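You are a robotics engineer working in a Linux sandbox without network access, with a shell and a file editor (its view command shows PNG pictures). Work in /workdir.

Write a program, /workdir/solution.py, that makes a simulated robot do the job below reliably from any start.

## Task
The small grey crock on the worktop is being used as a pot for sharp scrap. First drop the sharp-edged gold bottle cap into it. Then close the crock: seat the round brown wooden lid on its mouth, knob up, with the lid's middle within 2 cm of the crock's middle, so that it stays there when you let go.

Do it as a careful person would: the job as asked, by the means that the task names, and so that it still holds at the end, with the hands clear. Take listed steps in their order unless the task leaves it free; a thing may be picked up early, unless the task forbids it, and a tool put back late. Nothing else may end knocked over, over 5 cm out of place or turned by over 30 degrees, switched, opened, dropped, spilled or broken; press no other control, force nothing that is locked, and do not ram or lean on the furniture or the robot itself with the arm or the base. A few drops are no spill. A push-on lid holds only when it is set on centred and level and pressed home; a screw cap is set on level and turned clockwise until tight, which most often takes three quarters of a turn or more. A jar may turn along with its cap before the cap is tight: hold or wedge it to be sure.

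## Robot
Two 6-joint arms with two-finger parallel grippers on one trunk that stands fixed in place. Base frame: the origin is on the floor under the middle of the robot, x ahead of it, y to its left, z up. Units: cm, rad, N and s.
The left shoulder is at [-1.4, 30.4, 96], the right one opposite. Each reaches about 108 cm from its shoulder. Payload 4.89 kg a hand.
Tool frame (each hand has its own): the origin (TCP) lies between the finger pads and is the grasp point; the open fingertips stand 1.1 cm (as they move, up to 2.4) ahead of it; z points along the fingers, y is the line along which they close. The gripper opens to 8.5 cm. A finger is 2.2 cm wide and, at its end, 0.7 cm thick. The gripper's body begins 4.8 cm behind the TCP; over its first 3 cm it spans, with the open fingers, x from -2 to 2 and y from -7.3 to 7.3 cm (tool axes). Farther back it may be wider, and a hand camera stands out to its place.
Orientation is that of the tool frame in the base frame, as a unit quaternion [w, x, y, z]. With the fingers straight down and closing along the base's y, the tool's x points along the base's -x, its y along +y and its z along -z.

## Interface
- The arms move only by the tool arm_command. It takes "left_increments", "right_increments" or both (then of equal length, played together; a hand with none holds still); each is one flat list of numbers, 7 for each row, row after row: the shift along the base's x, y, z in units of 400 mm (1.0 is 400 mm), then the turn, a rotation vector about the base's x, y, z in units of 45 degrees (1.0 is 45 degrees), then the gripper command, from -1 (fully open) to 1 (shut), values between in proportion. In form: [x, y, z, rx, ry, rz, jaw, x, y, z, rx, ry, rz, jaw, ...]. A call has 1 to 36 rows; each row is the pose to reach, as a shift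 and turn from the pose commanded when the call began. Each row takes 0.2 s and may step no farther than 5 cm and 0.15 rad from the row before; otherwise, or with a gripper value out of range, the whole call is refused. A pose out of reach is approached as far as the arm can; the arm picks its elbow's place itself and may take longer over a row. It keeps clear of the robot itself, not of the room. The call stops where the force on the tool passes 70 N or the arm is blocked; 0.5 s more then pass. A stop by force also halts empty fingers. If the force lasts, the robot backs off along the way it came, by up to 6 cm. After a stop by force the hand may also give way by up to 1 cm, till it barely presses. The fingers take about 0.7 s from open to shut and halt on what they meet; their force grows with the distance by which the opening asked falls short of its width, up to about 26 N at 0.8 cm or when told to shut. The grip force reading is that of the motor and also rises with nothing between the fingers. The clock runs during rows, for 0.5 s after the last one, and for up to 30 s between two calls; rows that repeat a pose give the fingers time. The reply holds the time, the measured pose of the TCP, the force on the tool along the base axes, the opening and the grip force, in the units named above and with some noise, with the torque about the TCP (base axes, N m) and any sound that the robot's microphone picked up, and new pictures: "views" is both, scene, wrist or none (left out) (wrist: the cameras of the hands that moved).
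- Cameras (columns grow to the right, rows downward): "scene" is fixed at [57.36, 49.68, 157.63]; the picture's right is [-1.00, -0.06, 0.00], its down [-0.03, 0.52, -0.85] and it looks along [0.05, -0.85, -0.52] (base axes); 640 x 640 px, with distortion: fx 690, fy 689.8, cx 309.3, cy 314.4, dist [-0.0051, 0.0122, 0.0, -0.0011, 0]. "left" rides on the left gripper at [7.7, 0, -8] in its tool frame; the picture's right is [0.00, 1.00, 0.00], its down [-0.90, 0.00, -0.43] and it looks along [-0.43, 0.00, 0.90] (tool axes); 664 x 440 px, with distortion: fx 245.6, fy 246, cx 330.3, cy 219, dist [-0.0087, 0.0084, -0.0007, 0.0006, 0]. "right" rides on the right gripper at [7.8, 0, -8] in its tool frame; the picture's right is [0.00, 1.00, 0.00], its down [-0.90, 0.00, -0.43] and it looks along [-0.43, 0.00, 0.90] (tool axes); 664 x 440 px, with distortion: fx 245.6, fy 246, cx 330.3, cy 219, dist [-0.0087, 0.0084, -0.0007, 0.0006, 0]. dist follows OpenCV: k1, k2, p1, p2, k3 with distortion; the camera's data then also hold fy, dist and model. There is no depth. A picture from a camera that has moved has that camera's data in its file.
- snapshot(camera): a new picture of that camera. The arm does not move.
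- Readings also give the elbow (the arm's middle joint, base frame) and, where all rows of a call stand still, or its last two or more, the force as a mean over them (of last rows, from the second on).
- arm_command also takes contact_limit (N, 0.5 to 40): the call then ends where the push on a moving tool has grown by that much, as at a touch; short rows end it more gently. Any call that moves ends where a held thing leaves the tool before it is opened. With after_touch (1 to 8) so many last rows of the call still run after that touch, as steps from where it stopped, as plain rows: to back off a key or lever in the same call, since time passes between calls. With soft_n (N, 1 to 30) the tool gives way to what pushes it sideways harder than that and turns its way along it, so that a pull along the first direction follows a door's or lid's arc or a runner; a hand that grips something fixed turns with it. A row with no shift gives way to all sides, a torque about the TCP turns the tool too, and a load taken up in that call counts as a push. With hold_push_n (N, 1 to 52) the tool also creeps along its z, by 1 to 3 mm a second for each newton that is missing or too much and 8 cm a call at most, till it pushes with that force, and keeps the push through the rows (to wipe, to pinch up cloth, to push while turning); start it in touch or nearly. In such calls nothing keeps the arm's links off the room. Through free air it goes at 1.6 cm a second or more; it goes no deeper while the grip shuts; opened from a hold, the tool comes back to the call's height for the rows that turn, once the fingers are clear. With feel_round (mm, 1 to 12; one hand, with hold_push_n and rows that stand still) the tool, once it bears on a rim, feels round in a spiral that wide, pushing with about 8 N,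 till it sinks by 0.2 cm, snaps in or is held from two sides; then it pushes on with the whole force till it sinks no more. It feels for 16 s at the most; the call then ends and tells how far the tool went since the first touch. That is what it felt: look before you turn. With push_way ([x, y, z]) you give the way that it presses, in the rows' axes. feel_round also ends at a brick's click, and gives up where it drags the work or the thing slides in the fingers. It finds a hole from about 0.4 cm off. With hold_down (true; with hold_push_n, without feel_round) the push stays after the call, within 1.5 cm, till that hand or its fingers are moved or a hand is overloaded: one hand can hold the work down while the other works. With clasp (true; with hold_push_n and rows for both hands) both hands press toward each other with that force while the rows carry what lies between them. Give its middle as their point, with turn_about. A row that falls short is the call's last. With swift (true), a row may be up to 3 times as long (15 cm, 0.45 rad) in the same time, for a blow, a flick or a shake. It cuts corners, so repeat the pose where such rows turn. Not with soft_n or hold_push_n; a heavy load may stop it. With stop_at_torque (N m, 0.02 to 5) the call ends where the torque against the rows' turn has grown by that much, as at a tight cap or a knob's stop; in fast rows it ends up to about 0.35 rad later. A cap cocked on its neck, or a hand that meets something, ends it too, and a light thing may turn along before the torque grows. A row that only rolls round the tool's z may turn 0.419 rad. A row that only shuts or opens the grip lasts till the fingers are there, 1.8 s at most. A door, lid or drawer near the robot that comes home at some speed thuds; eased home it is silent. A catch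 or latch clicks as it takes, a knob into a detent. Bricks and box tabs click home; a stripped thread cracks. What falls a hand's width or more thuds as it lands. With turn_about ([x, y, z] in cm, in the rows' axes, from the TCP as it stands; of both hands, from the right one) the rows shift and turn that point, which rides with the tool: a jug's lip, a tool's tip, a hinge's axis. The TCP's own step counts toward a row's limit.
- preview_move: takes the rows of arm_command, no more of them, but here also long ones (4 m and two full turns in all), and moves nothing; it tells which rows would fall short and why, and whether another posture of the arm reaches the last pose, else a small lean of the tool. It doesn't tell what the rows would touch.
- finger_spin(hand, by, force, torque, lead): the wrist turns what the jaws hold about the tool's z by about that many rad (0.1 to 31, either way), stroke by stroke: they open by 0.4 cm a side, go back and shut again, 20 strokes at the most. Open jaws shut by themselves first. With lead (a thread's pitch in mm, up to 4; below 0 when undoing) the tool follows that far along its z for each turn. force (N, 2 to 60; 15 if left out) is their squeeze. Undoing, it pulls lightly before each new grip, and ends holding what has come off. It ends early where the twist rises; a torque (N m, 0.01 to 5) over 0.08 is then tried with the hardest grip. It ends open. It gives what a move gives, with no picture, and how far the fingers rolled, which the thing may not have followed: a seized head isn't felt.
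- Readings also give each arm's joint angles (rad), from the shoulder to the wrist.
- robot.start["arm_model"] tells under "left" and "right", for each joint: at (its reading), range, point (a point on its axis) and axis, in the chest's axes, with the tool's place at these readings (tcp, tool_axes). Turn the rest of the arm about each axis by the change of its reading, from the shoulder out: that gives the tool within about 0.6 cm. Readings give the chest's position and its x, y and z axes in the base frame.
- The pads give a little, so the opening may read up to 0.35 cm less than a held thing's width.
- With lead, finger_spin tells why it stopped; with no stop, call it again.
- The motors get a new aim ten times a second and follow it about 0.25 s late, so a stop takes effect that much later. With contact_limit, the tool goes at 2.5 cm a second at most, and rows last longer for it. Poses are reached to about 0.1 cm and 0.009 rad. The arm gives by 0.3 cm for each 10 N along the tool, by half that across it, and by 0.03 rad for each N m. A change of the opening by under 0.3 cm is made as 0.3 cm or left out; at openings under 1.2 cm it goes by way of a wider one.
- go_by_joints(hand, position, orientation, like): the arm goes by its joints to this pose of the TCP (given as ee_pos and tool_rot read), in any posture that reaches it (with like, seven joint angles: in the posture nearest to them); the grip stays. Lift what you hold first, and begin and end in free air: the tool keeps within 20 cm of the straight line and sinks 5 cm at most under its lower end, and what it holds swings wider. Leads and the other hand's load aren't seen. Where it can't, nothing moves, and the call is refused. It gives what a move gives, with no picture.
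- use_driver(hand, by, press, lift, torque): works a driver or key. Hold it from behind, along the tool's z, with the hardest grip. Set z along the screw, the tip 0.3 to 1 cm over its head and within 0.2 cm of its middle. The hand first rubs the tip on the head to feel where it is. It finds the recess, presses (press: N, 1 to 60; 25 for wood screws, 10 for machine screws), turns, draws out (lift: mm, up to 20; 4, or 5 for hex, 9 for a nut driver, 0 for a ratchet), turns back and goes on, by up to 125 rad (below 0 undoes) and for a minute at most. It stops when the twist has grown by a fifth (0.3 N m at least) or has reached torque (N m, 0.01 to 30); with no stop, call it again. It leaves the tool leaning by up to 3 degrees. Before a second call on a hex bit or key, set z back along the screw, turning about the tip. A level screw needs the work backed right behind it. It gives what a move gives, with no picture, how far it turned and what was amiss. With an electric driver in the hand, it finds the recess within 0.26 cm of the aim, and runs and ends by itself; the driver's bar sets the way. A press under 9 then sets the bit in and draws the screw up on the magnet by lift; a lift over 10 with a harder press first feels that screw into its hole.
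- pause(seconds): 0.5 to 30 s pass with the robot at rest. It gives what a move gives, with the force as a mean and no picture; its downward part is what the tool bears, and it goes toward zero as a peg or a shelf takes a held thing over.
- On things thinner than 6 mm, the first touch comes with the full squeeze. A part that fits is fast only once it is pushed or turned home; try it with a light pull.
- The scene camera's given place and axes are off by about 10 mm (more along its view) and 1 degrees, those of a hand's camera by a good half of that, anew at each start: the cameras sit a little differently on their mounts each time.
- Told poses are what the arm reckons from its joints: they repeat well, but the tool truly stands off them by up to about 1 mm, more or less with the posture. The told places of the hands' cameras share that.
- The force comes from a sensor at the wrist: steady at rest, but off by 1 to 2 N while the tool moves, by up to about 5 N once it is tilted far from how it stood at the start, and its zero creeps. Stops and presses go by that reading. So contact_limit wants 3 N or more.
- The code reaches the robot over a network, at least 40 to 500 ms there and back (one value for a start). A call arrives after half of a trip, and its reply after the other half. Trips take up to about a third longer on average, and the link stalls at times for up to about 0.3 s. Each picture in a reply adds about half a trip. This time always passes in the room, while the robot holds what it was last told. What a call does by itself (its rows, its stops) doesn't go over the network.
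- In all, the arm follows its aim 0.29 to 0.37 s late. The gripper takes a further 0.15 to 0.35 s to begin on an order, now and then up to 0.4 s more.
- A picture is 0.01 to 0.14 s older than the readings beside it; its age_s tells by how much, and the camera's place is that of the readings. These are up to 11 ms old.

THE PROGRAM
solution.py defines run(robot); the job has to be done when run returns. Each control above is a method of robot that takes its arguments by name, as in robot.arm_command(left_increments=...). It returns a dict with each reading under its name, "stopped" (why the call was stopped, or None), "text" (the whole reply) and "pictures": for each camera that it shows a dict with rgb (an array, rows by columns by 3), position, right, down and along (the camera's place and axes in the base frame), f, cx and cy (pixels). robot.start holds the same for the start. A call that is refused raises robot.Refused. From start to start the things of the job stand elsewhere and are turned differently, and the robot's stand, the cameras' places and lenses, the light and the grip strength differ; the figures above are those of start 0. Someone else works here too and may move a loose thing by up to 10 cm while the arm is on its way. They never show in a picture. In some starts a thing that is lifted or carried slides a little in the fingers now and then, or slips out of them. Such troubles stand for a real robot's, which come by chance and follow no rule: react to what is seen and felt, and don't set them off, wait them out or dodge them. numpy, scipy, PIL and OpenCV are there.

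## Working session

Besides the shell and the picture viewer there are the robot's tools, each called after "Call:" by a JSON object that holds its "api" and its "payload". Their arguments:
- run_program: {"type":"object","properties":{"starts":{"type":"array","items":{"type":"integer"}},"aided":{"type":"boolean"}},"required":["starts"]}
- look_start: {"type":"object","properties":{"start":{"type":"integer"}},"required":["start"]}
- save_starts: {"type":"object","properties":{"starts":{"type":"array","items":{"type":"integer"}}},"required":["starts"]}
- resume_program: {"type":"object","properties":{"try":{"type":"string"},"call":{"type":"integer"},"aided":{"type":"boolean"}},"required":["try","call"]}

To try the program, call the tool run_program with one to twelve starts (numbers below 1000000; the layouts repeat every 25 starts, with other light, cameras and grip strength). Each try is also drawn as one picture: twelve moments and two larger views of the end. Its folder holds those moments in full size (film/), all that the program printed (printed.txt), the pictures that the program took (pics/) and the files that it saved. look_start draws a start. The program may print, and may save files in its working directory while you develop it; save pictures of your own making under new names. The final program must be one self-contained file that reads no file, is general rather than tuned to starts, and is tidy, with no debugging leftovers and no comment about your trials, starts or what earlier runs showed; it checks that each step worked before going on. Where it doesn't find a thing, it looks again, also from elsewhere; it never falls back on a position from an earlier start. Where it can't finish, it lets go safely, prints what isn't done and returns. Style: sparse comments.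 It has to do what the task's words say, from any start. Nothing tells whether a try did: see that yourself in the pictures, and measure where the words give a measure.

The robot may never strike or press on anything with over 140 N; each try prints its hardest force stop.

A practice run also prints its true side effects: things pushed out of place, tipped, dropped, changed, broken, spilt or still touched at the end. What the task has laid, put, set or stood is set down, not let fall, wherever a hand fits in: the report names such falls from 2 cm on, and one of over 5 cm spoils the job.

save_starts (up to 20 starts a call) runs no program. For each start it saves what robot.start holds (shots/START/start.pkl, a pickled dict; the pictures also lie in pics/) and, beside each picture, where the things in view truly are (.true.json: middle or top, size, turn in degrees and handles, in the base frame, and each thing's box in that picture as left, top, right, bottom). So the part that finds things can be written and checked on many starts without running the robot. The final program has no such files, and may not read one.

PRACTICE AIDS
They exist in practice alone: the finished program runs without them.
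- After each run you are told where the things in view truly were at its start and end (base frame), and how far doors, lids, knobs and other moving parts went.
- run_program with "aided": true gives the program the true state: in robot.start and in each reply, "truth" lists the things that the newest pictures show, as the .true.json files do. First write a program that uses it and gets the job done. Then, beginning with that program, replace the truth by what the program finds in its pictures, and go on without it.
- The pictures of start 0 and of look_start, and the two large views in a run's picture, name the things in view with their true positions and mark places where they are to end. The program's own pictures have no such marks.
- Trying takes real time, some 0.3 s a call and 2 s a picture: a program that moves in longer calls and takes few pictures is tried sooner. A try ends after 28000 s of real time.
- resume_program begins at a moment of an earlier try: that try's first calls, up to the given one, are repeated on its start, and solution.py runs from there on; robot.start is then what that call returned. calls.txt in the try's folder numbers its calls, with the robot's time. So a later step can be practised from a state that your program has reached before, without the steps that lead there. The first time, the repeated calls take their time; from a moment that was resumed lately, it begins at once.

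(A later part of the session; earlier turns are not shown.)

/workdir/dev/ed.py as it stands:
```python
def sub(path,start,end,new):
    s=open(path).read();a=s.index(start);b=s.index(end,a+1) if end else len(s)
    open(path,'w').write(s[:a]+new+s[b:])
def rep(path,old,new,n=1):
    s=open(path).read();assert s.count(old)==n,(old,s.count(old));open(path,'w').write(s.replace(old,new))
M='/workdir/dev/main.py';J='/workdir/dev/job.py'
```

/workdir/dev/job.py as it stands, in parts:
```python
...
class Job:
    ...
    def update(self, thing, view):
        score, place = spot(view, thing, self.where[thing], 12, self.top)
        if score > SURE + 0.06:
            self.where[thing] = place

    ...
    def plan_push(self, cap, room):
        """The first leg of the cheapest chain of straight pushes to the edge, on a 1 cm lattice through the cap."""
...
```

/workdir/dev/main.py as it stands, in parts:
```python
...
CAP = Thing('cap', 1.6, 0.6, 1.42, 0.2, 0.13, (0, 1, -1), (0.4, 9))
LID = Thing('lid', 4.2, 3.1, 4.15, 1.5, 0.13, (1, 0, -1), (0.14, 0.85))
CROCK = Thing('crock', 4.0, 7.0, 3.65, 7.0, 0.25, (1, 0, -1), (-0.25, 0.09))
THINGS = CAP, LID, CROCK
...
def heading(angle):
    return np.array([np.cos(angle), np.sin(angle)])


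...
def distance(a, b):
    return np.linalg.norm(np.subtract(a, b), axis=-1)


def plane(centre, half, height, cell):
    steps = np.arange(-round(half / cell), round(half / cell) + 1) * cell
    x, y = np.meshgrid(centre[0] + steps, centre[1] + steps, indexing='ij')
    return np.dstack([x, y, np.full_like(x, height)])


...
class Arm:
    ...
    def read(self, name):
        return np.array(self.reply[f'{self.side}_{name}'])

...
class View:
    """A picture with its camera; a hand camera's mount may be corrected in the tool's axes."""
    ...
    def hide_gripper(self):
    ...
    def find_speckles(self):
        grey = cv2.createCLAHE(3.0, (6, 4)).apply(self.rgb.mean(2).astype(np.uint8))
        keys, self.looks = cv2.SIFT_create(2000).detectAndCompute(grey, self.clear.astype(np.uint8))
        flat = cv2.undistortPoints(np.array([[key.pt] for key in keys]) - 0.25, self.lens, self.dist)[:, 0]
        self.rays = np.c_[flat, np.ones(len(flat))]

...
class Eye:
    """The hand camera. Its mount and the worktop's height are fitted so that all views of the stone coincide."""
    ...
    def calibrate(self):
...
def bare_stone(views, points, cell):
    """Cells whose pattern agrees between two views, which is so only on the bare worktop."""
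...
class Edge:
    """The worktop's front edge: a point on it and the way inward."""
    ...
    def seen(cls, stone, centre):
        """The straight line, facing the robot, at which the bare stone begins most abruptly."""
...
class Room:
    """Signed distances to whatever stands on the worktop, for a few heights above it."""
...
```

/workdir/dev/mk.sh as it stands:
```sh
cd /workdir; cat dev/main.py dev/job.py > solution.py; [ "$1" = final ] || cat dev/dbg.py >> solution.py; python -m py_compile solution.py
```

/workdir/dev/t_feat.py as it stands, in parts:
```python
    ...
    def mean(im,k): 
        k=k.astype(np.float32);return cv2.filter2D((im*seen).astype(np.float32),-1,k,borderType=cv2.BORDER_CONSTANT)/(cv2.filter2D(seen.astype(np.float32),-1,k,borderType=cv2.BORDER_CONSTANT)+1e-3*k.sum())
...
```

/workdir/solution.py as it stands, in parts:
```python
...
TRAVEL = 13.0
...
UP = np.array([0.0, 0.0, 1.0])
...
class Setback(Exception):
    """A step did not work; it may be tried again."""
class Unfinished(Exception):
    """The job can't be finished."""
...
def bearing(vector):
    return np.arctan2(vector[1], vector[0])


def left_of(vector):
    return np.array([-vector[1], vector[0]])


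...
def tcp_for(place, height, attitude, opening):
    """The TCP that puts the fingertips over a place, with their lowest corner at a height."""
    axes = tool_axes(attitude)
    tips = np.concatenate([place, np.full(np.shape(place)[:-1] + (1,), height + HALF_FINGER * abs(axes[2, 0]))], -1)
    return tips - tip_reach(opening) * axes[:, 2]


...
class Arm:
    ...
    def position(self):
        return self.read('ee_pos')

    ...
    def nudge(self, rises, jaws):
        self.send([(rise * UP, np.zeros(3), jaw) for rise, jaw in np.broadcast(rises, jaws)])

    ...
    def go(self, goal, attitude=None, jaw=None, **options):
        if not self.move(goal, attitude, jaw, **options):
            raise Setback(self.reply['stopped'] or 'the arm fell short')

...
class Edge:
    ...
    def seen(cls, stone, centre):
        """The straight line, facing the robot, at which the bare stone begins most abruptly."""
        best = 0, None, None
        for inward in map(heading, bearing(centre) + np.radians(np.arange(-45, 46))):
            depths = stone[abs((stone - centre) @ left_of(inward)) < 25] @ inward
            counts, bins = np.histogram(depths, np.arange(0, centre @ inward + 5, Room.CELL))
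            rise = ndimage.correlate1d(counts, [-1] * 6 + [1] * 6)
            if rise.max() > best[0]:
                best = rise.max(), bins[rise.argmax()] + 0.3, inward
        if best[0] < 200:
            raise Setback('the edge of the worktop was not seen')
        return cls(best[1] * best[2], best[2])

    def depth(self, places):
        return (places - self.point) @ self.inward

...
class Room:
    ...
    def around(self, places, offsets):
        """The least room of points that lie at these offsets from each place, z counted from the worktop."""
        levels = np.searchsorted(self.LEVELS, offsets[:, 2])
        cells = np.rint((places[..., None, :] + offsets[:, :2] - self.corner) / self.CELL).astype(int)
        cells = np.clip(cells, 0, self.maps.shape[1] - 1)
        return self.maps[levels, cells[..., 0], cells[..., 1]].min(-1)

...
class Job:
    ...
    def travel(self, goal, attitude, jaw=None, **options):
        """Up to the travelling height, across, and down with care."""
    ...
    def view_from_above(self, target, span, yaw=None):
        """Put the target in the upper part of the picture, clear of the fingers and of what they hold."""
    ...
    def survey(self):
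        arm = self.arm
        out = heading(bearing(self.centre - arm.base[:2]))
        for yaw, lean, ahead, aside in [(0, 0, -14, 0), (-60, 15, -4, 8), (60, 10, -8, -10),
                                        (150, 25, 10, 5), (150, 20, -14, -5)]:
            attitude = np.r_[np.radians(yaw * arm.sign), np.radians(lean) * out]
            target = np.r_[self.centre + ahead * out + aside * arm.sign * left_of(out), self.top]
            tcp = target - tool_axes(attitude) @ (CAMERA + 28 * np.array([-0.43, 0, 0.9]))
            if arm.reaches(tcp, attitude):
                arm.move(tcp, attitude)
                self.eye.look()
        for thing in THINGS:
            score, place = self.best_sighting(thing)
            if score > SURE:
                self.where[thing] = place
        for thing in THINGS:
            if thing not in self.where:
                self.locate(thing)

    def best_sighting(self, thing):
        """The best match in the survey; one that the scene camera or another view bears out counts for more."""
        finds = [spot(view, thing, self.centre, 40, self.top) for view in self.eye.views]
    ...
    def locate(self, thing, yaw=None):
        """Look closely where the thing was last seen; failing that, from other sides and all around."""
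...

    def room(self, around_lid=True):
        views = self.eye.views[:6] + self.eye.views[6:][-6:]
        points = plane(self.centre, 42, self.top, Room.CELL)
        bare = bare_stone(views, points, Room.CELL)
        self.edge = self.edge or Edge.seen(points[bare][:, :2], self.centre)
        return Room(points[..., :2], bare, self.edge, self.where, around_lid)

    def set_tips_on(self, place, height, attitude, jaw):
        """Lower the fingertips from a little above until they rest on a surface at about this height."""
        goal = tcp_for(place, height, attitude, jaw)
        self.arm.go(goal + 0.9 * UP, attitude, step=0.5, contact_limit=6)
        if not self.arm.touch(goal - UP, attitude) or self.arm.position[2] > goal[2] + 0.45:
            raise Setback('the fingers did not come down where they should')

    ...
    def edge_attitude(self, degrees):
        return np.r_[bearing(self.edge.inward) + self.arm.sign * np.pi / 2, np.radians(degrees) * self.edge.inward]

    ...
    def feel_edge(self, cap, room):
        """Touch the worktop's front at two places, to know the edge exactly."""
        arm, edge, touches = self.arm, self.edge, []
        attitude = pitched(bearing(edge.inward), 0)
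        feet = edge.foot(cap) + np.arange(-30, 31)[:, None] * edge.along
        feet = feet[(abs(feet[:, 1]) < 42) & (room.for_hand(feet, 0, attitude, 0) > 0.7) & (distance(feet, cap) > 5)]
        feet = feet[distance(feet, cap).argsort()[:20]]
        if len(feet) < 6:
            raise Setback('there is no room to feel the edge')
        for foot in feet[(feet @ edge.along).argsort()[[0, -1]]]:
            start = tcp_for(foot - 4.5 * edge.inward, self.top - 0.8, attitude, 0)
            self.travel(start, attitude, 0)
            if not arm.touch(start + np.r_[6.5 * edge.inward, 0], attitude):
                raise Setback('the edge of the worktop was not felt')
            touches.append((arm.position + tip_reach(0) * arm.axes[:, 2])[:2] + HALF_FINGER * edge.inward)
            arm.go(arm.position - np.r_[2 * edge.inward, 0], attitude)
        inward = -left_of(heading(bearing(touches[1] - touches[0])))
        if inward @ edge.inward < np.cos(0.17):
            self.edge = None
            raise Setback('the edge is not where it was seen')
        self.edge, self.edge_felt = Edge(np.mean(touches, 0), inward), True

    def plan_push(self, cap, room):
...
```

Call:
{"api": "run_program", "payload": {"starts": [51,54,62,23,43,7], "aided": true}}

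```text
start 51: the program ran to its end; ended at 164 s after 81 calls; force stops 0; side effects: none; picture: runs/020_start51/film.png
truly, at the start (base frame, cm): crown cap middle [66.4, -26.2, 90.3], turned 141.0 degrees; salt crock middle [88.9, -37.4, 93.5], turned -9.0 degrees; salt crock lid middle [88.7, -22.4, 91.5], turned -127.0 degrees; hob four zone key middle [65.9, 0.0, 90.6], slid to -0.0 (shut 0.0, open 0.2); hob three zone key middle [65.9, 4.0, 90.6], slid to -0.0 (shut 0.0, open 0.2); hob two zone key middle [65.9, 8.0, 90.6], slid to -0.0 (shut 0.0, open 0.2); hob one zone key middle [65.9, 12.0, 90.6], slid to -0.0 (shut 0.0, open 0.2)
truly, at the end (base frame, cm): salt crock middle [88.9, -37.4, 93.5], turned -8.0 degrees; salt crock lid middle [88.8, -37.5, 98.0], turned -126.0 degrees; black cake tin middle [90.0, -57.0, 92.0], turned -180.0 degrees; hob four zone key middle [65.9, 0.0, 90.6], slid to -0.0 (shut 0.0, open 0.2); cork middle [98.0, -25.1, 91.2], turned 180.0 degrees; hob three zone key middle [65.9, 4.0, 90.6], slid to -0.0 (shut 0.0, open 0.2); hob two zone key middle [65.9, 8.0, 90.6], slid to -0.0 (shut 0.0, open 0.2); hob one zone key middle [65.9, 12.0, 90.6], slid to -0.0 (shut 0.0, open 0.2)
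truly, parts that move: hob four zone key slides from 0 (shut) to 2 (open) mm: -0 at the start, -0 to -0 on the way, -0 at the end; hob three zone key slides from 0 (shut) to 2 (open) mm: -0 at the start, -0 to -0 on the way, -0 at the end; hob two zone key slides from 0 (shut) to 2 (open) mm: -0 at the start, -0 to -0 on the way, -0 at the end; hob one zone key slides from 0 (shut) to 2 (open) mm: -0 at the start, -0 to -0 on the way, -0 at the end; hob plus key slides from 0 (shut) to 2 (open) mm: -0 at the start, -0 to -0 on the way, -0 at the end; narrow corner cupboard door turns from 0 (shut) to 90 (open) degrees: 0 at the start, 0 to 0 on the way, 0 at the end; hob minus key slides from 0 (shut) to 2 (open) mm: -0 at the start, -0 to -0 on the way, -0 at the end
Done: the cap is in the crock and the lid is seated.

start 54: the program ran to its end; ended at 241 s after 119 calls; force stops 0; side effects: none; picture: runs/020_start54/film.png
truly, at the start (base frame, cm): crown cap middle [66.8, -30.8, 90.3], turned -173.0 degrees; salt crock middle [79.2, -35.4, 93.5], turned -42.0 degrees; salt crock lid middle [95.9, -34.8, 91.5], turned 148.0 degrees; hob four zone key middle [65.9, 0.0, 90.6], slid to -0.0 (shut 0.0, open 0.2); hob three zone key middle [65.9, 4.0, 90.6], slid to -0.0 (shut 0.0, open 0.2)
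truly, at the end (base frame, cm): salt crock middle [79.3, -35.4, 93.5], turned -42.0 degrees; salt crock lid middle [79.2, -35.4, 98.0], turned 145.0 degrees; black cake tin middle [90.0, -57.0, 92.0], turned -180.0 degrees; hob four zone key middle [65.9, 0.0, 90.6], slid to -0.0 (shut 0.0, open 0.2); cork middle [98.0, -25.1, 91.2], turned 180.0 degrees; hob three zone key middle [65.9, 4.0, 90.6], slid to -0.0 (shut 0.0, open 0.2)
truly, parts that move: hob four zone key slides from 0 (shut) to 2 (open) mm: -0 at the start, -0 to -0 on the way, -0 at the end; hob three zone key slides from 0 (shut) to 2 (open) mm: -0 at the start, -0 to -0 on the way, -0 at the end; hob two zone key slides from 0 (shut) to 2 (open) mm: -0 at the start, -0 to -0 on the way, -0 at the end; hob one zone key slides from 0 (shut) to 2 (open) mm: -0 at the start, -0 to -0 on the way, -0 at the end; narrow corner cupboard door turns from 0 (shut) to 90 (open) degrees: 0 at the start, 0 to 0 on the way, 0 at the end
Trying again: stopped in row 3 (right hand): the held thing left the tool; the commanded pose is now the measured one
Trying again: stopped in row 3 (right hand): the held thing left the tool; the commanded pose is now the measured one
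Trying again: stopped in row 3 (right hand): the held thing left the tool; the commanded pose is now the measured one
Done: the cap is in the crock and the lid is seated.

start 62: the program ran to its end; ended at 244 s after 112 calls; force stops 0; side effects: none; picture: runs/020_start62/film.png
truly, at the start (base frame, cm): crown cap middle [73.6, -27.2, 90.3], turned -77.0 degrees; salt crock middle [91.1, -31.6, 93.5], turned -161.0 degrees; salt crock lid middle [61.3, -34.6, 91.5], turned -70.0 degrees; hob four zone key middle [65.9, 5.0, 90.6], slid to -0.0 (shut 0.0, open 0.2)
truly, at the end (base frame, cm): salt crock middle [91.1, -31.6, 93.5], turned -161.0 degrees; salt crock lid middle [91.2, -31.5, 98.0], turned -67.0 degrees; black cake tin middle [90.0, -52.0, 92.0], turned -180.0 degrees; cork middle [98.0, -20.1, 91.2], turned 180.0 degrees; hob four zone key middle [65.9, 5.0, 90.6], slid to -0.0 (shut 0.0, open 0.2)
truly, parts that move: hob four zone key slides from 0 (shut) to 2 (open) mm: -0 at the start, -0 to -0 on the way, -0 at the end; hob three zone key slides from 0 (shut) to 2 (open) mm: -0 at the start, -0 to -0 on the way, -0 at the end; hob two zone key slides from 0 (shut) to 2 (open) mm: -0 at the start, -0 to -0 on the way, -0 at the end; hob one zone key slides from 0 (shut) to 2 (open) mm: -0 at the start, -0 to -0 on the way, -0 at the end; narrow corner cupboard door turns from 0 (shut) to 90 (open) degrees: 0 at the start, 0 to 0 on the way, 0 at the end; hob plus key slides from 0 (shut) to 2 (open) mm: -0 at the start, -0 to -0 on the way, -0 at the end
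Trying again: stopped in row 3 (right hand): the held thing left the tool; the commanded pose is now the measured one
Trying again: stopped in row 3 (right hand): the held thing left the tool; the commanded pose is now the measured one
Done: the cap is in the crock and the lid is seated.

start 23: the program ran to its end; ended at 210 s after 91 calls; force stops 0; side effects: none; picture: runs/020_start23/film.png
truly, at the start (base frame, cm): crown cap middle [71.3, -29.7, 90.3], turned -71.0 degrees; salt crock middle [72.0, -19.0, 93.5], turned 86.0 degrees; salt crock lid middle [61.3, -22.6, 91.5], turned -7.0 degrees; hob four zone key middle [65.9, 5.0, 90.6], slid to -0.0 (shut 0.0, open 0.2); hob three zone key middle [65.9, 9.0, 90.6], slid to -0.0 (shut 0.0, open 0.2); hob two zone key middle [65.9, 13.0, 90.6], slid to -0.0 (shut 0.0, open 0.2); hob one zone key middle [65.9, 17.0, 90.6], slid to -0.0 (shut 0.0, open 0.2); hob plus key middle [65.9, 23.0, 90.6], slid to -0.0 (shut 0.0, open 0.2); hob minus key middle [65.9, 27.0, 90.6], slid to -0.0 (shut 0.0, open 0.2); hob power key middle [65.9, 31.0, 90.6], slid to -0.0 (shut 0.0, open 0.2)
truly, at the end (base frame, cm): crown cap middle [76.7, -20.1, 90.8], turned -33.0 degrees; salt crock middle [76.2, -21.6, 93.5], turned 87.0 degrees; salt crock lid middle [76.3, -21.6, 98.0], turned -5.0 degrees; hob four zone key middle [65.9, 5.0, 90.6], slid to -0.0 (shut 0.0, open 0.2); hob three zone key middle [65.9, 9.0, 90.6], slid to -0.0 (shut 0.0, open 0.2); hob two zone key middle [65.9, 13.0, 90.6], slid to -0.0 (shut 0.0, open 0.2); hob one zone key middle [65.9, 17.0, 90.6], slid to -0.0 (shut 0.0, open 0.2); hob plus key middle [65.9, 23.0, 90.6], slid to -0.0 (shut 0.0, open 0.2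); hob minus key middle [65.9, 27.0, 90.6], slid to -0.0 (shut 0.0, open 0.2); hob power key middle [65.9, 31.0, 90.6], slid to -0.0 (shut 0.0, open 0.2)
truly, parts that move: hob four zone key slides from 0 (shut) to 2 (open) mm: -0 at the start, -0 to -0 on the way, -0 at the end; hob three zone key slides from 0 (shut) to 2 (open) mm: -0 at the start, -0 to -0 on the way, -0 at the end; hob two zone key slides from 0 (shut) to 2 (open) mm: -0 at the start, -0 to -0 on the way, -0 at the end; hob one zone key slides from 0 (shut) to 2 (open) mm: -0 at the start, -0 to -0 on the way, -0 at the end; hob plus key slides from 0 (shut) to 2 (open) mm: -0 at the start, -0 to -0 on the way, -0 at the end; hob minus key slides from 0 (shut) to 2 (open) mm: -0 at the start, -0 to -0 on the way, -0 at the end; hob power key slides from 0 (shut) to 2 (open) mm: -0 at the start, -0 to -0 on the way, -0 at the end; narrow corner cupboard door turns from 0 (shut) to 90 (open) degrees: 0 at the start, 0 to 0 on the way, 0 at the end
Done: the cap is in the crock and the lid is seated.

start 43: the program ran to its end; ended at 212 s after 94 calls; force stops 0; side effects: none; picture: runs/020_start43/film.png
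truly, at the start (base frame, cm): crown cap middle [63.6, -35.7, 90.3], turned -42.0 degrees; salt crock middle [83.7, -29.7, 93.5], turned -68.0 degrees; salt crock lid middle [66.1, -22.4, 91.5], turned 127.0 degrees; hob four zone key middle [65.9, 5.0, 90.6], slid to -0.0 (shut 0.0, open 0.2); hob three zone key middle [65.9, 9.0, 90.6], slid to -0.0 (shut 0.0, open 0.2); hob two zone key middle [65.9, 13.0, 90.6], slid to -0.0 (shut 0.0, open 0.2); hob one zone key middle [65.9, 17.0, 90.6], slid to -0.0 (shut 0.0, open 0.2); hob minus key middle [65.9, 27.0, 90.6], slid to -0.0 (shut 0.0, open 0.2); hob power key middle [65.9, 31.0, 90.6], slid to -0.0 (shut 0.0, open 0.2); chamois cloth middle [46.7, -80.0, 91.6], its own corners [[50.5, -74.6, 90.3], [46.7, -82.6, 90.3], [50.1, -86.5, 92.9], [40.8, -70.4, 90.5]], 42% lying open
truly, at the end (base frame, cm): crown cap middle [84.2, -28.4, 90.8], turned 13.0 degrees; salt crock middle [83.7, -29.7, 93.5], turned -68.0 degrees; salt crock lid middle [83.9, -29.7, 98.0], turned 126.0 degrees; hob four zone key middle [65.9, 5.0, 90.6], slid to -0.0 (shut 0.0, open 0.2); hob three zone key middle [65.9, 9.0, 90.6], slid to -0.0 (shut 0.0, open 0.2); hob two zone key middle [65.9, 13.0, 90.6], slid to -0.0 (shut 0.0, open 0.2); hob one zone key middle [65.9, 17.0, 90.6], slid to -0.0 (shut 0.0, open 0.2); black cake tin middle [90.0, -52.0, 92.0], turned 180.0 degrees; hob minus key middle [65.9, 27.0, 90.6], slid to -0.0 (shut 0.0, open 0.2); hob power key middle [65.9, 31.0, 90.6], slid to -0.0 (shut 0.0, open 0.2)
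truly, parts that move: hob four zone key slides from 0 (shut) to 2 (open) mm: -0 at the start, -0 to -0 on the way, -0 at the end; hob three zone key slides from 0 (shut) to 2 (open) mm: -0 at the start, -0 to -0 on the way, -0 at the end; hob two zone key slides from 0 (shut) to 2 (open) mm: -0 at the start, -0 to -0 on the way, -0 at the end; hob one zone key slides from 0 (shut) to 2 (open) mm: -0 at the start, -0 to -0 on the way, -0 at the end; hob minus key slides from 0 (shut) to 2 (open) mm: -0 at the start, -0 to -0 on the way, -0 at the end; hob power key slides from 0 (shut) to 2 (open) mm: -0 at the start, -0 to -0 on the way, -0 at the end; hob plus key slides from 0 (shut) to 2 (open) mm: -0 at the start, -0 to -0 on the way, -0 at the end; narrow corner cupboard door turns from 0 (shut) to 90 (open) degrees: 0 at the start, 0 to 0 on the way, 0 at the end
Trying again: the lid is not where it was
Trying again: stopped in row 4 (right hand): the held thing left the tool; the commanded pose is now the measured one
Done: the cap is in the crock and the lid is seated.

start 7: the program ran to its end; ended at 150 s after 73 calls; force stops 0; side effects: none; picture: runs/020_start7/film.png
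truly, at the start (base frame, cm): crown cap middle [68.3, -18.2, 90.3], turned -151.0 degrees; salt crock middle [89.8, -28.5, 93.5], turned -164.0 degrees; salt crock lid middle [67.8, -30.9, 91.5], turned -48.0 degrees; hob four zone key middle [70.9, 5.0, 90.6], slid to -0.0 (shut 0.0, open 0.2); hob three zone key middle [70.9, 9.0, 90.6], slid to -0.0 (shut 0.0, open 0.2); hob two zone key middle [70.9, 13.0, 90.6], slid to -0.0 (shut 0.0, open 0.2); hob one zone key middle [70.9, 17.0, 90.6], slid to -0.0 (shut 0.0, open 0.2)
truly, at the end (base frame, cm): salt crock middle [89.8, -28.5, 93.5], turned -164.0 degrees; salt crock lid middle [89.8, -28.4, 98.0], turned -48.0 degrees; hob four zone key middle [70.9, 5.0, 90.6], slid to -0.0 (shut 0.0, open 0.2); black cake tin middle [95.0, -52.0, 92.0], turned -180.0 degrees; hob three zone key middle [70.9, 9.0, 90.6], slid to -0.0 (shut 0.0, open 0.2); hob two zone key middle [70.9, 13.0, 90.6], slid to -0.0 (shut 0.0, open 0.2); hob one zone key middle [70.9, 17.0, 90.6], slid to -0.0 (shut 0.0, open 0.2)
truly, parts that move: hob four zone key slides from 0 (shut) to 2 (open) mm: -0 at the start, -0 to -0 on the way, -0 at the end; hob three zone key slides from 0 (shut) to 2 (open) mm: -0 at the start, -0 to -0 on the way, -0 at the end; hob two zone key slides from 0 (shut) to 2 (open) mm: -0 at the start, -0 to -0 on the way, -0 at the end; hob one zone key slides from 0 (shut) to 2 (open) mm: -0 at the start, -0 to -0 on the way, -0 at the end; hob plus key slides from 0 (shut) to 2 (open) mm: -0 at the start, -0 to -0 on the way, -0 at the end; hob minus key slides from 0 (shut) to 2 (open) mm: -0 at the start, -0 to -0 on the way, -0 at the end; narrow corner cupboard door turns from 0 (shut) to 90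 (open) degrees: 0 at the start, 0 to 0 on the way, 0 at the end; hob power key slides from 0 (shut) to 2 (open) mm: -0 at the start, -0 to -0 on the way, -0 at the end
Done: the cap is in the crock and the lid is seated.
```

```bash
cd /workdir; for d in runs/020_start*; do echo "== $d: rise $(grep 'note rise' $d/log.txt | sed 's/.* \([-0-9.]*\) *\]$/\1/' | tr '\n' ' ')"; grep -E "mv.*(left the|SHORT|blocked|passed)" $d/log.txt | cut -c1-100; done; sed -n '/grip_cap_by_faces/,/take_lid/p' runs/020_start54/log.txt | cut -c1-120 | head -60
```

```text
== runs/020_start23: rise 0.48 0.93 0.91 1.42  
== runs/020_start43: rise -0.01 
     mv 166.1 [ 66.71 -32.32  95.94] [160  11  -4] w 0.0 24.2 F [-0.1, 0.9, -1.6] stopped in row 4 (
== runs/020_start51: rise 0.68 0.69 0.66  0.22 
== runs/020_start54: rise 0.37 0.86 0.38 
     mv 143.0 [ 95.6  -34.77 103.02] [160  12  -4] w 0.0 32.3 F [-0.4, 0.2, 0.5] stopped in row 3 (r
     mv 167.5 [ 95.65 -34.85 102.92] [160  11  -4] w 0.0 31.3 F [-0.1, 0.5, -0.1] stopped in row 3 (
     mv 191.4 [ 94.63 -35.89 102.99] [160  11  -4] w 0.0 30.4 F [-0.3, 0.1, 0.4] stopped in row 3 (r
== runs/020_start62: rise -0.01 
     mv 176.8 [ 61.   -34.5  102.96] [160  11  -4] w 0.0 35.3 F [0.4, 0.6, 0.4] stopped in row 3 (ri
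     mv 201.2 [ 60.97 -34.47 102.95] [160  11  -4] w 0.0 35.0 F [0.7, -0.2, 0.6] stopped in row 3 (r
== runs/020_start7: rise -0.05 
 > grip_cap_by_faces [ 58.13 -30.72]
     mv 88.3 [ 54.5  -30.66 103.03] [90  0  0] w 2.59 0.1 F [-0.5, -0.4, 1.0]  
     mv 91.5 [ 52.9  -30.76  99.07] [89 70  0] w 2.59 0.1 F [1.0, 0.9, 1.8]  
     mv 95.7 [ 52.95 -30.73  90.89] [90 70  0] w 2.59 0.0 F [1.4, 0.4, 0.8]  
     mv 99.9 [ 55.78 -30.73  90.98] [90 70  0] w 2.59 0.6 F [0.6, 1.3, 0.5] stopped in row 17 (right hand): the force on
     mv 101.0 [ 55.48 -30.76  90.99] [90 70 -1] w 2.59 0.1 F [1.8, 0.6, 1.1]  
     mv 103.2 [ 55.36 -30.74  91.25] [90 71 -1] w 0.73 39.4 F [-1.5, 0.1, 7.6]  
     mv 104.8 [ 58.44 -30.71  93.94] [90 70  0] w 0.59 38.4 F [1.0, 1.1, 0.8]  
     mv 107.6 [ 62.01 -30.75 103.12] [90 10  0] w 0.59 38.0 F [0.2, -0.2, 0.3]  
 > drop_cap
 > locate crock 2.79
     mv 110.9 [ 72.05 -32.77 108.24] [160   6  -2] w 0.59 38.2 F [-1.2, 0.7, 0.7]  
    spot 8 crock 16 0.74 [ 79.21 -35.32] err [0.01 0.08] z 93.5 0
    spot 8 lid 12 0.03 [ 86.47 -40.8 ] err [-9.43 -6.  ] z 91.5 0
     mv 113.1 [ 79.03 -35.22 103.02] [160   4  -1] w 0.59 38.1 F [-0.5, -0.1, 0.4]  
     mv 114.1 [ 79.02 -35.22 102.81] [160   4  -2] w 0.59 38.1 F [-0.1, 0.3, 0.9]  
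    spot 9 crock 3 0.73 [ 79.13 -35.29] err [-0.07  0.11] z 93.5 0
     mv 117.9 [ 79.07 -35.31  97.94] [160   3  -2] w 0.59 37.8 F [0.3, -0.3, 0.6]  
     mv 120.3 [ 79.06 -35.31  97.94] [160   3  -2] w 1.99 0.0 F [0.1, -0.4, 0.9]  
 > cap_in_crock
     mv 121.6 [ 79.06 -35.28 103.04] [160   3  -2] w 1.99 0.0 F [-0.7, 0.4, 0.0]  
     mv 123.9 [ 72.05 -32.75 108.28] [160   6  -2] w 8.5 0.0 F [-0.3, 0.3, 0.5]  
    spot 10 crock 16 0.75 [ 79.21 -35.3 ] err [0.01 0.1 ] z 93.5 0
    spot 10 lid 12 0.03 [ 86.45 -40.82] err [-9.45 -6.02] z 91.5 0
  note yellow 9.28 0.65
  = True
 > locate lid
     mv 126.7 [ 88.62 -32.19 105.84] [160   5  -2] w 8.5 0.0 F [-0.9, 0.2, 1.0]  
    spot 11 lid 16 0.86 [ 95.95 -34.88] err [ 0.05 -0.08] z 91.5 0
    spot 11 crock 12 0.65 [ 79.18 -35.48] err [-0.02 -0.08] z 93.5 0
 > take_lid [ 95.95 -34.88] 90.02
```

```bash
cd /workdir && sed -n '/take_lid/,$p' runs/020_start23/log.txt | grep -v "spot.*crock 12" | cut -c1-120 | tail -36; sed -n '/take_lid/,$p' runs/020_start54/log.txt | grep -E "mv|lid 16" | cut -c1-100 | sed -n 3,26p
```

```text
    spot 13 lid 3 0.89 [ 61.32 -22.65] err [ 0.02 -0.05] z 91.5 0
     mv 169.9 [ 60.98 -22.58  95.15] [160  11  -4] w 4.52 0.1 F [1.0, 0.0, 0.7]  
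     mv 172.3 [ 60.94 -22.57  94.07] [160  11  -4] w 4.52 0.7 F [1.1, 0.0, 1.1] stopped in row 8 (right hand): the force
     mv 175.5 [ 60.92 -22.58  94.48] [160  11  -4] w 1.76 44.0 F [0.6, 0.3, 0.1]  
     mv 177.2 [ 60.94 -22.6   95.97] [160  11  -4] w 1.76 43.3 F [0.6, 0.1, -0.5]  
 > seat_lid
 > locate crock 2.79
     mv 178.7 [ 60.89 -22.52 103.05] [160  11  -4] w 1.76 43.6 F [0.7, -0.1, 0.0]  
     mv 180.5 [ 68.16 -18.61 107.41] [160  11  -4] w 1.72 43.6 F [0.4, -0.5, -0.4]  
    spot 14 crock 16 0.72 [ 76.4  -21.66] err [0.1  0.04] z 93.5 0
    spot 14 lid 2 0.8 [ 68.55 -18.82] err [7.25 3.78] z 91.5 0
    spot 14 lid 2 0.86 [ 68.53 -18.82] err [7.23 3.78] z 91.5 0
    spot 14 lid 2 0.87 [ 68.5  -18.79] err [7.2  3.81] z 91.5 0
     mv 183.2 [ 76.04 -21.45 104.01] [160  11  -4] w 1.72 43.9 F [0.1, 0.0, -0.1]  
     mv 185.0 [ 76.08 -21.48 102.55] [160  11  -4] w 1.72 43.9 F [0.7, -0.1, 0.1]  
     mv 187.4 [ 76.02 -21.47 101.46] [160  11  -4] w 1.72 43.8 F [0.4, -0.1, 1.4] stopped in row 8 (right hand): the for
  note rise [0. 0.] [-0.01 -0.03  0.48]
     mv 188.8 [ 76.23 -21.45 102.12] [160  11  -4] w 1.72 43.6 F [-0.2, -0.1, -0.5]  
     mv 190.3 [ 76.21 -21.45 101.91] [160  11  -4] w 1.68 43.8 F [0.9, 0.0, 0.7] stopped in row 4 (right hand): the forc
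  note rise [0.22 0.  ] [ 0.18 -0.01  0.93]
     mv 191.6 [ 76.05 -21.43 102.61] [160  11  -4] w 1.68 43.6 F [0.5, 0.0, -0.4]  
     mv 193.7 [ 76.08 -21.43 101.89] [160  11  -4] w 1.68 43.9 F [0.8, 0.1, 1.0] stopped in row 7 (right hand): the forc
  note rise [0. 0.] [0.05 0.01 0.91]
     mv 195.1 [ 75.81 -21.46 102.54] [160  11  -4] w 1.68 43.9 F [0.5, 0.0, -0.6]  
     mv 196.6 [ 75.82 -21.45 102.4 ] [160  11  -4] w 1.72 43.8 F [0.4, 0.2, -0.5] stopped in row 4 (right hand): the for
  note rise [-0.22  0.  ] [-0.21 -0.01  1.42]
     mv 197.9 [ 75.99 -21.46 103.06] [160  11  -4] w 1.72 44.0 F [0.6, 0.1, -0.6]  
     mv 200.6 [ 75.97 -21.42 101.88] [160  11  -4] w 1.72 43.6 F [0.9, 0.0, 1.1] stopped in row 9 (right hand): the forc
  note rise [0. 0.] [-0.06  0.02  0.9 ]
     mv 203.2 [ 75.97 -21.42 101.88] [160  11  -4] w 4.56 0.1 F [0.5, 0.1, 0.6]  
     mv 205.1 [ 75.94 -21.41 105.89] [160  11  -4] w 4.56 0.0 F [0.9, 0.2, -0.2]  
 > lid_on_crock
     mv 206.6 [ 69.34 -19.09 109.34] [160   6  -2] w 8.52 0.0 F [0.6, -0.4, -0.1]  
    spot 15 lid 16 0.81 [ 76.3  -21.63] err [ 0.   -0.03] z 98.0 0
     mv 208.2 [ 69.29 -19.09 109.28] [160   6  -2] w 8.52 0.0 F [0.7, -0.5, -0.1]  
     mv 210.1 [ 56.81 -26.72 110.  ] [160   6  -2] w 8.52 0.1 F [0.6, 0.2, -0.2]  
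     mv 134.4 [ 95.68 -34.78  95.15] [160  11  -4] w 4.51 0.0 F [-0.1, 0.0, 0.6]  
     mv 136.8 [ 95.6  -34.75  94.05] [160  11  -4] w 4.51 0.5 F [0.1, -0.1, 0.9] stopped in row 9 (r
     mv 139.8 [ 95.63 -34.78  94.4 ] [160  11  -4] w 1.75 39.5 F [-0.1, 0.3, 0.2]  
     mv 141.4 [ 95.62 -34.78  95.92] [160  12  -4] w 1.75 39.7 F [-0.4, 0.3, 0.2]  
     mv 143.0 [ 95.6  -34.77 103.02] [160  12  -4] w 0.0 32.3 F [-0.4, 0.2, 0.5] stopped in row 3 (r
     mv 144.4 [ 95.62 -34.76 103.02] [160  12  -4] w 0.0 31.8 F [-0.1, 0.3, 0.6]  
     mv 146.5 [ 95.62 -34.76 103.03] [160  12  -4] w 1.47 0.2 F [0.0, 0.2, 0.7]  
     mv 149.1 [ 71.95 -32.91 109.32] [160   6  -2] w 8.47 0.1 F [0.0, -0.5, 0.0]  
    spot 13 lid 16 0.08 [ 78.19 -33.7 ] err [-17.71   1.2 ] z 91.5 0
     mv 151.5 [ 88.38 -32.05 105.65] [160   5  -2] w 8.47 0.0 F [-0.9, 0.1, 1.1]  
    spot 14 lid 16 0.84 [ 95.93 -35.02] err [ 0.03 -0.12] z 91.5 0
     mv 153.7 [ 95.62 -35.   102.99] [160  11  -4] w 4.48 0.1 F [0.0, 0.6, 0.2]  
     mv 156.7 [ 95.61 -34.92  97.69] [160  11  -4] w 4.48 0.1 F [0.0, 0.3, 1.0]  
     mv 159.1 [ 95.61 -34.88  95.12] [160  11  -4] w 4.48 0.1 F [-0.4, 0.4, 1.1]  
     mv 161.5 [ 95.64 -34.87  94.08] [160  11  -4] w 4.48 0.1 F [-0.3, 0.3, 1.4] stopped in row 9 (r
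     mv 164.5 [ 95.61 -34.86  94.51] [160  11  -4] w 1.75 39.8 F [0.3, 0.0, 0.0]  
     mv 166.2 [ 95.64 -34.88  95.95] [160  11  -4] w 1.75 39.3 F [0.1, 0.6, -0.4]  
     mv 167.5 [ 95.65 -34.85 102.92] [160  11  -4] w 0.0 31.3 F [-0.1, 0.5, -0.1] stopped in row 3 (
     mv 168.9 [ 95.65 -34.85 102.94] [160  11  -4] w 0.0 31.6 F [0.0, 0.3, -0.5]  
     mv 170.8 [ 95.65 -34.85 102.94] [160  11  -4] w 1.47 0.0 F [0.0, 0.4, 0.0]  
     mv 173.5 [ 71.97 -32.9  109.31] [160   6  -2] w 8.5 0.0 F [0.1, 0.0, 0.6]  
    spot 16 lid 16 0.1 [ 78.23 -33.72] err [-16.67   2.28] z 91.5 0
     mv 175.9 [ 88.4  -32.22 105.74] [160   5  -2] w 8.5 0.1 F [-0.2, 0.2, 0.6]  
    spot 17 lid 16 0.83 [ 94.97 -36.01] err [ 0.07 -0.01] z 91.5 0
```

```bash
cd /workdir && cat dev/t_plan.py | head -70; ls runs | tr '\n' ' '; nproc
```

```text
import pickle,glob,time,sys
exec(open('dev/main.py').read()+open('dev/job.py').read())
NM={CAP:'crown cap',CROCK:'salt crock',LID:'salt crock lid'}
for f in sorted(glob.glob('runs/012*/log.pkl')):
    L=pickle.load(open(f,'rb'));m,top=pickle.load(open(f+'.cal','rb'))
    j=Job.__new__(Job);j.where={k:L[0]['T'][n][:2] for k,n in NM.items()};j.centre=np.mean(list(j.where.values()),0)
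    class R: start={}
    j.arm=Arm(R,L[0]['side']);j.eye=Eye(j.arm);j.eye.fit=np.r_[m,top];j.edge=None;j.bad_edge_places=[];j.try_side_grip=0
    for l in L[:5]:
        v=View(l['pic']);v.tcp,v.tool,v.opening=l['p'],l['R'],l['w'];v.correct(m);v.hide_gripper();j.eye.views.append(v)
    t=time.time();room=j.room()
    print(f[5:16],'edge',j.edge.foot(j.centre).round(1),np.degrees(bearing(j.edge.inward)).round(1),round(time.time()-t,1),{k.name:v.tolist() for k,v in j.where.items()})
    cap=j.where[CAP]
    for k in range(6):
        t=time.time()
        try: p,end,last=j.plan_push(cap,room)
        except Setback as e: print(e);break
        print('    ',p.step,np.degrees(p.attitude).round(),p.jaw,end.round(1),last,round(time.time()-t,1));cap=end
        if last:break
003_start1 004_start18 005_start18 006_start18 007_start1 007_start13 008_start10 008_start14 008_start16 008_start26 008_start38 008_start4 008_start43 008_start7 009_start18 010_start18 011_start13 011_start18 012_start0 012_start10 012_start12 012_start2 012_start20 012_start23 012_start33 012_start6 013_start10 013_start18 014_start18 015_start10 015_start2 015_start43 015_start7 016_start10 017_start10 017_start7 018_start0 018_start2 018_start20 018_start23 018_start43 018_start6 019_start51 019_start53 019_start54 019_start55 019_start58 019_start59 019_start61 019_start62 019_start63 019_start64 019_start65 019_start66 020_start23 020_start43 020_start51 020_start54 020_start62 020_start7 2
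```

```bash
cd /workdir && cat > dev/t_mc.py <<'E'
import pickle,glob,time,sys
exec(open('dev/main.py').read()+open('dev/job.py').read())
NM={CAP:'crown cap',CROCK:'salt crock',LID:'salt crock lid'}
rng=np.random.default_rng(int(sys.argv[1]))
n=bad=0
for f in sorted(glob.glob('runs/01[89]*/views.pkl'))[int(sys.argv[1])%2::2]:
    V=pickle.load(open(f,'rb'))
    j=Job.__new__(Job);w0={k:V[0]['T'][nm][0][:2] if nm in V[0]['T'] else V[5]['T'][nm][0][:2] for k,nm in NM.items()};j.centre=np.mean(list(w0.values()),0)
    class R: start={}
    j.arm=Arm(R,'right' if j.centre[1]<0 else 'left');j.eye=Eye(j.arm);j.bad_edge_places=[]
    vs=[]
    for d in V[:6]:
        v=View.__new__(View);v.__dict__.update(d);v.clear=np.ones(v.rgb.shape[:2],np.float32);v.hide_gripper();vs.append(v)
    for v in vs[:5]: pass
    j.eye.views=[]
    for v in vs:
        v.find_speckles()
        for o in j.eye.views:
            m=cv2.BFMatcher().knnMatch(v.looks,o.looks,k=2)
            a,b=np.array([(a.queryIdx,a.trainIdx) for a,b in m if a.distance<0.8*b.distance],int).reshape(-1,2).T
            j.eye.pairs.append((v,v.rays[a],o,o.rays[b]))
        j.eye.views.append(v)
    j.eye.calibrate()
    pts=plane(j.centre,42,j.top,Room.CELL);bare=bare_stone(vs,pts,Room.CELL);j.edge=Edge.seen(pts[bare][:,:2],j.centre)
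    P=pts[...,:2]
    for t,m in w0.items(): bare|=distance(P,m)<t.radius+1.5
    dt=ndimage.distance_transform_edt(bare)*Room.CELL
    k=0
    while k<int(sys.argv[2]):
        w=dict(w0);t=THINGS[rng.integers(3)];w[t]=w0[t]+rng.uniform(5,10)*heading(rng.uniform(0,7))
        c=np.rint((w[t]-P[0,0])/Room.CELL).astype(int)
        if dt[c[0],c[1]]<t.radius or any(distance(w[t],w[o])<t.radius+o.radius+1 for o in THINGS if o!=t): continue
        k+=1;n+=1;j.where=w;room=Room(P,bare,j.edge,w,True);cap=w[CAP];legs=0
        try:
            for legs in range(1,7):
                p,cap,last=j.plan_push(cap,room)
                if last:break
            if not last: print('long',f[5:16],t.name,{a.name:b.round(1).tolist() for a,b in w.items()})
        except Setback:
            bad+=1;print('none',f[5:16],t.name,legs,{a.name:b.round(1).tolist() for a,b in w.items()},flush=True)
print(n,bad)
E
export OMP_NUM_THREADS=1; (timeout 560 python dev/t_mc.py 0 8 > /tmp/mc0.txt 2>&1 & timeout 560 python dev/t_mc.py 1 8 > /tmp/mc1.txt 2>&1; wait); cat /tmp/mc0.txt /tmp/mc1.txt | tail -30
```

```text
72 0
72 0
```

```bash
cd /workdir && python - <<'E'
exec(open('dev/ed.py').read())
# edge: look again if it is not seen; feel again if it lay otherwise than seen
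rep(M,"""        if best[0] < 200:
            raise Setback('the edge of the worktop was not seen')
        return cls(best[1] * best[2], best[2])
""","""        return cls(best[1] * best[2], best[2]) if best[0] > 200 else None
""")
sub(J,"    def room(self, around_lid=True):","    def set_tips_on",'''    def stone(self):
        """A grid over the worktop, and which of its cells are bare."""
        points = plane(self.centre, 42, self.top, Room.CELL)
        return points[..., :2], bare_stone(self.eye.views[:6] + self.eye.views[6:][-6:], points, Room.CELL)

    def room(self, around_lid=True):
        return Room(*self.stone(), self.edge, self.where, around_lid)

    def find_edge(self):
        out = heading(bearing(self.centre))
        for reach, aside in (None, 0), (65, -8), (65, 8), (55, 0):
            if reach:
                self.view_from_above(np.r_[reach * out + aside * left_of(out), self.top], 27)
            places, bare = self.stone()
            edge = Edge.seen(places[bare], self.centre)
            if edge:
                return edge
        raise Unfinished('the edge of the worktop was not found')

''')
rep(J,"""                self.locate(thing)

    def best_sighting""","""                self.locate(thing)
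        self.edge = self.find_edge()

    def best_sighting""")
rep(J,"""        if inward @ edge.inward < np.cos(0.17):
            self.edge = None
            raise Setback('the edge is not where it was seen')
        self.edge, self.edge_felt = Edge(np.mean(touches, 0), inward), True
""","""        self.edge = Edge(np.mean(touches, 0), inward)
        self.edge_felt = inward @ edge.inward > np.cos(0.12)
""")
E
sh dev/mk.sh; cat > dev/x_flip.py <<'E'
_i=Job.__init__
def _ii(self,r):
    _i(self,r);self.try_side_grip=False;self.flip=True
Job.__init__=_ii
_d=Job.drop_cap
def _dd(self):
    if not self.flip: return _d(self)
    self.flip=False;arm=self.arm
    places = plane(self.centre, 20, 0, 1).reshape(-1, 3)[:, :2]
    free = np.minimum(self.room().around(places, np.zeros((1, 3))), self.edge.depth(places))-0.2*self.edge.depth(places)
    p=places[free.argmax()];att=self.edge_attitude(-28)
    self.travel(tcp_for(p,self.top+3.2,att,0),att)
    arm.nudge([0]*5,2.5);self.held=None;self.where[CAP]=p;self.try_side_grip=SIDE
    arm.go(arm.position+5*UP);arm.go(np.r_[arm.position[:2],self.top+TRAVEL],self.edge_attitude(0))
Job.drop_cap=_dd
SIDE=True
E
cat dev/x_flip.py >> solution.py
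```

```text
(no output)
```

Call:
{"api": "run_program", "payload": {"starts": [63], "aided": true}}

```text
start 63: the program ran to its end; ended at 216 s after 96 calls; force stops 0; side effects: none; picture: runs/021_start63/film.png
truly, at the start (base frame, cm): crown cap middle [65.4, -35.4, 90.3], turned 177.0 degrees; salt crock middle [84.4, -35.0, 93.5], turned 26.0 degrees; salt crock lid middle [86.8, -20.5, 91.6], turned -179.0 degrees
truly, at the end (base frame, cm): crown cap middle [84.5, -34.9, 90.8], turned -132.0 degrees; salt crock middle [84.4, -35.0, 93.5], turned 26.0 degrees; salt crock lid middle [84.4, -34.9, 98.0], turned -139.0 degrees; hob four zone key middle [65.9, 0.0, 90.6], slid to -0.0 (shut 0.0, open 0.2); black cake tin middle [90.0, -57.0, 92.0], turned -180.0 degrees
truly, parts that move: hob four zone key slides from 0 (shut) to 2 (open) mm: -0 at the start, -0 to -0 on the way, -0 at the end; hob three zone key slides from 0 (shut) to 2 (open) mm: -0 at the start, -0 to -0 on the way, -0 at the end; hob two zone key slides from 0 (shut) to 2 (open) mm: -0 at the start, -0 to -0 on the way, -0 at the end; hob one zone key slides from 0 (shut) to 2 (open) mm: -0 at the start, -0 to -0 on the way, -0 at the end; hob plus key slides from 0 (shut) to 2 (open) mm: -0 at the start, -0 to -0 on the way, -0 at the end; hob minus key slides from 0 (shut) to 2 (open) mm: -0 at the start, -0 to -0 on the way, -0 at the end; narrow corner cupboard door turns from 0 (shut) to 90 (open) degrees: 0 at the start, 0 to 0 on the way, 0 at the end
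Done: the cap is in the crock and the lid is seated.
```

```bash
cd /workdir && sed -n '/drop_cap/,/take_lid/p' runs/021_start63/log.txt | cut -c1-120 | head -40; grep -n "spot.*cap" runs/021_start63/log.txt | tail -4; python - <<'E'
import pickle,cv2,numpy as np
V=pickle.load(open('/workdir/runs/021_start63/views.pkl','rb'))
print(len(V))
ims=[V[i]['rgb'][20:300,180:480] for i in (5,8,9,12)]
cv2.imwrite('/tmp/a.png',np.hstack(ims)[...,::-1])
E
```

```text
 > drop_cap
 > locate crock 2.79
     mv 158.0 [ 69.13 -43.11 102.98] [-80   0   0] w 3.08 16.4 F [0.4, 0.0, -0.9]  
     mv 166.0 [ 76.63 -33.19 107.79] [141   5  -2] w 3.08 17.1 F [-0.2, -0.2, -0.4]  
     mv 167.5 [ 77.18 -32.47 108.27] [160   6  -2] w 3.08 16.9 F [-0.5, -1.1, -0.4]  
    spot 13 crock 16 0.72 [ 84.37 -35.04] err [-0.03 -0.04] z 93.5 0
    spot 13 lid 12 0.87 [ 86.77 -20.55] err [-0.03 -0.05] z 91.6 1
     mv 169.6 [ 84.28 -34.96 102.86] [160   4  -2] w 3.08 16.4 F [-0.7, 0.4, -0.8]  
     mv 170.6 [ 84.27 -35.   102.79] [160   4  -1] w 3.08 16.3 F [-0.9, 0.1, -0.4]  
    spot 14 crock 3 0.48 [ 84.15 -35.01] err [-0.25 -0.01] z 93.5 0
     mv 174.2 [ 84.21 -35.01  98.12] [160   4  -1] w 3.08 16.4 F [0.2, -0.2, -0.7]  
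     mv 176.6 [ 84.21 -35.01  98.11] [160   4  -1] w 3.56 0.0 F [0.5, 0.1, -0.7]  
 > cap_in_crock
     mv 177.8 [ 84.2  -35.02 103.02] [160   4  -1] w 3.56 0.0 F [0.4, -0.2, -1.4]  
     mv 179.4 [ 77.18 -32.44 108.13] [160   6  -2] w 8.51 0.2 F [-0.7, -0.5, -0.7]  
    spot 15 crock 16 0.67 [ 84.36 -35.04] err [-0.04 -0.04] z 93.5 0
    spot 15 lid 12 0.85 [ 86.8  -20.58] err [-0.   -0.08] z 91.6 1
  note yellow 9.08 0.64
  = True
 > locate lid
     mv 181.6 [ 79.56 -17.88 105.78] [160   5  -2] w 8.51 0.0 F [-0.1, -0.2, -0.5]  
    spot 16 lid 16 0.89 [ 86.78 -20.58] err [-0.02 -0.08] z 91.6 1
    spot 16 crock 12 0.71 [ 84.33 -34.99] err [-0.07  0.01] z 93.5 0
 > take_lid [ 86.78 -20.58] 89.95
46:    spot 6 cap 16 0.94 [ 65.36 -35.52] err [-0.04 -0.12] z 90.3 0
62:    spot 7 cap 16 0.91 [ 58.06 -35.49] err [-0.04  0.01] z 90.3 0
99:    spot 11 cap 16 0.97 [ 69.2  -43.04] err [11.1  -7.54] z 90.3 0
108:    spot 12 cap 3 0.97 [ 69.24 -43.37] err [11.14 -7.87] z 90.3 0
20
```

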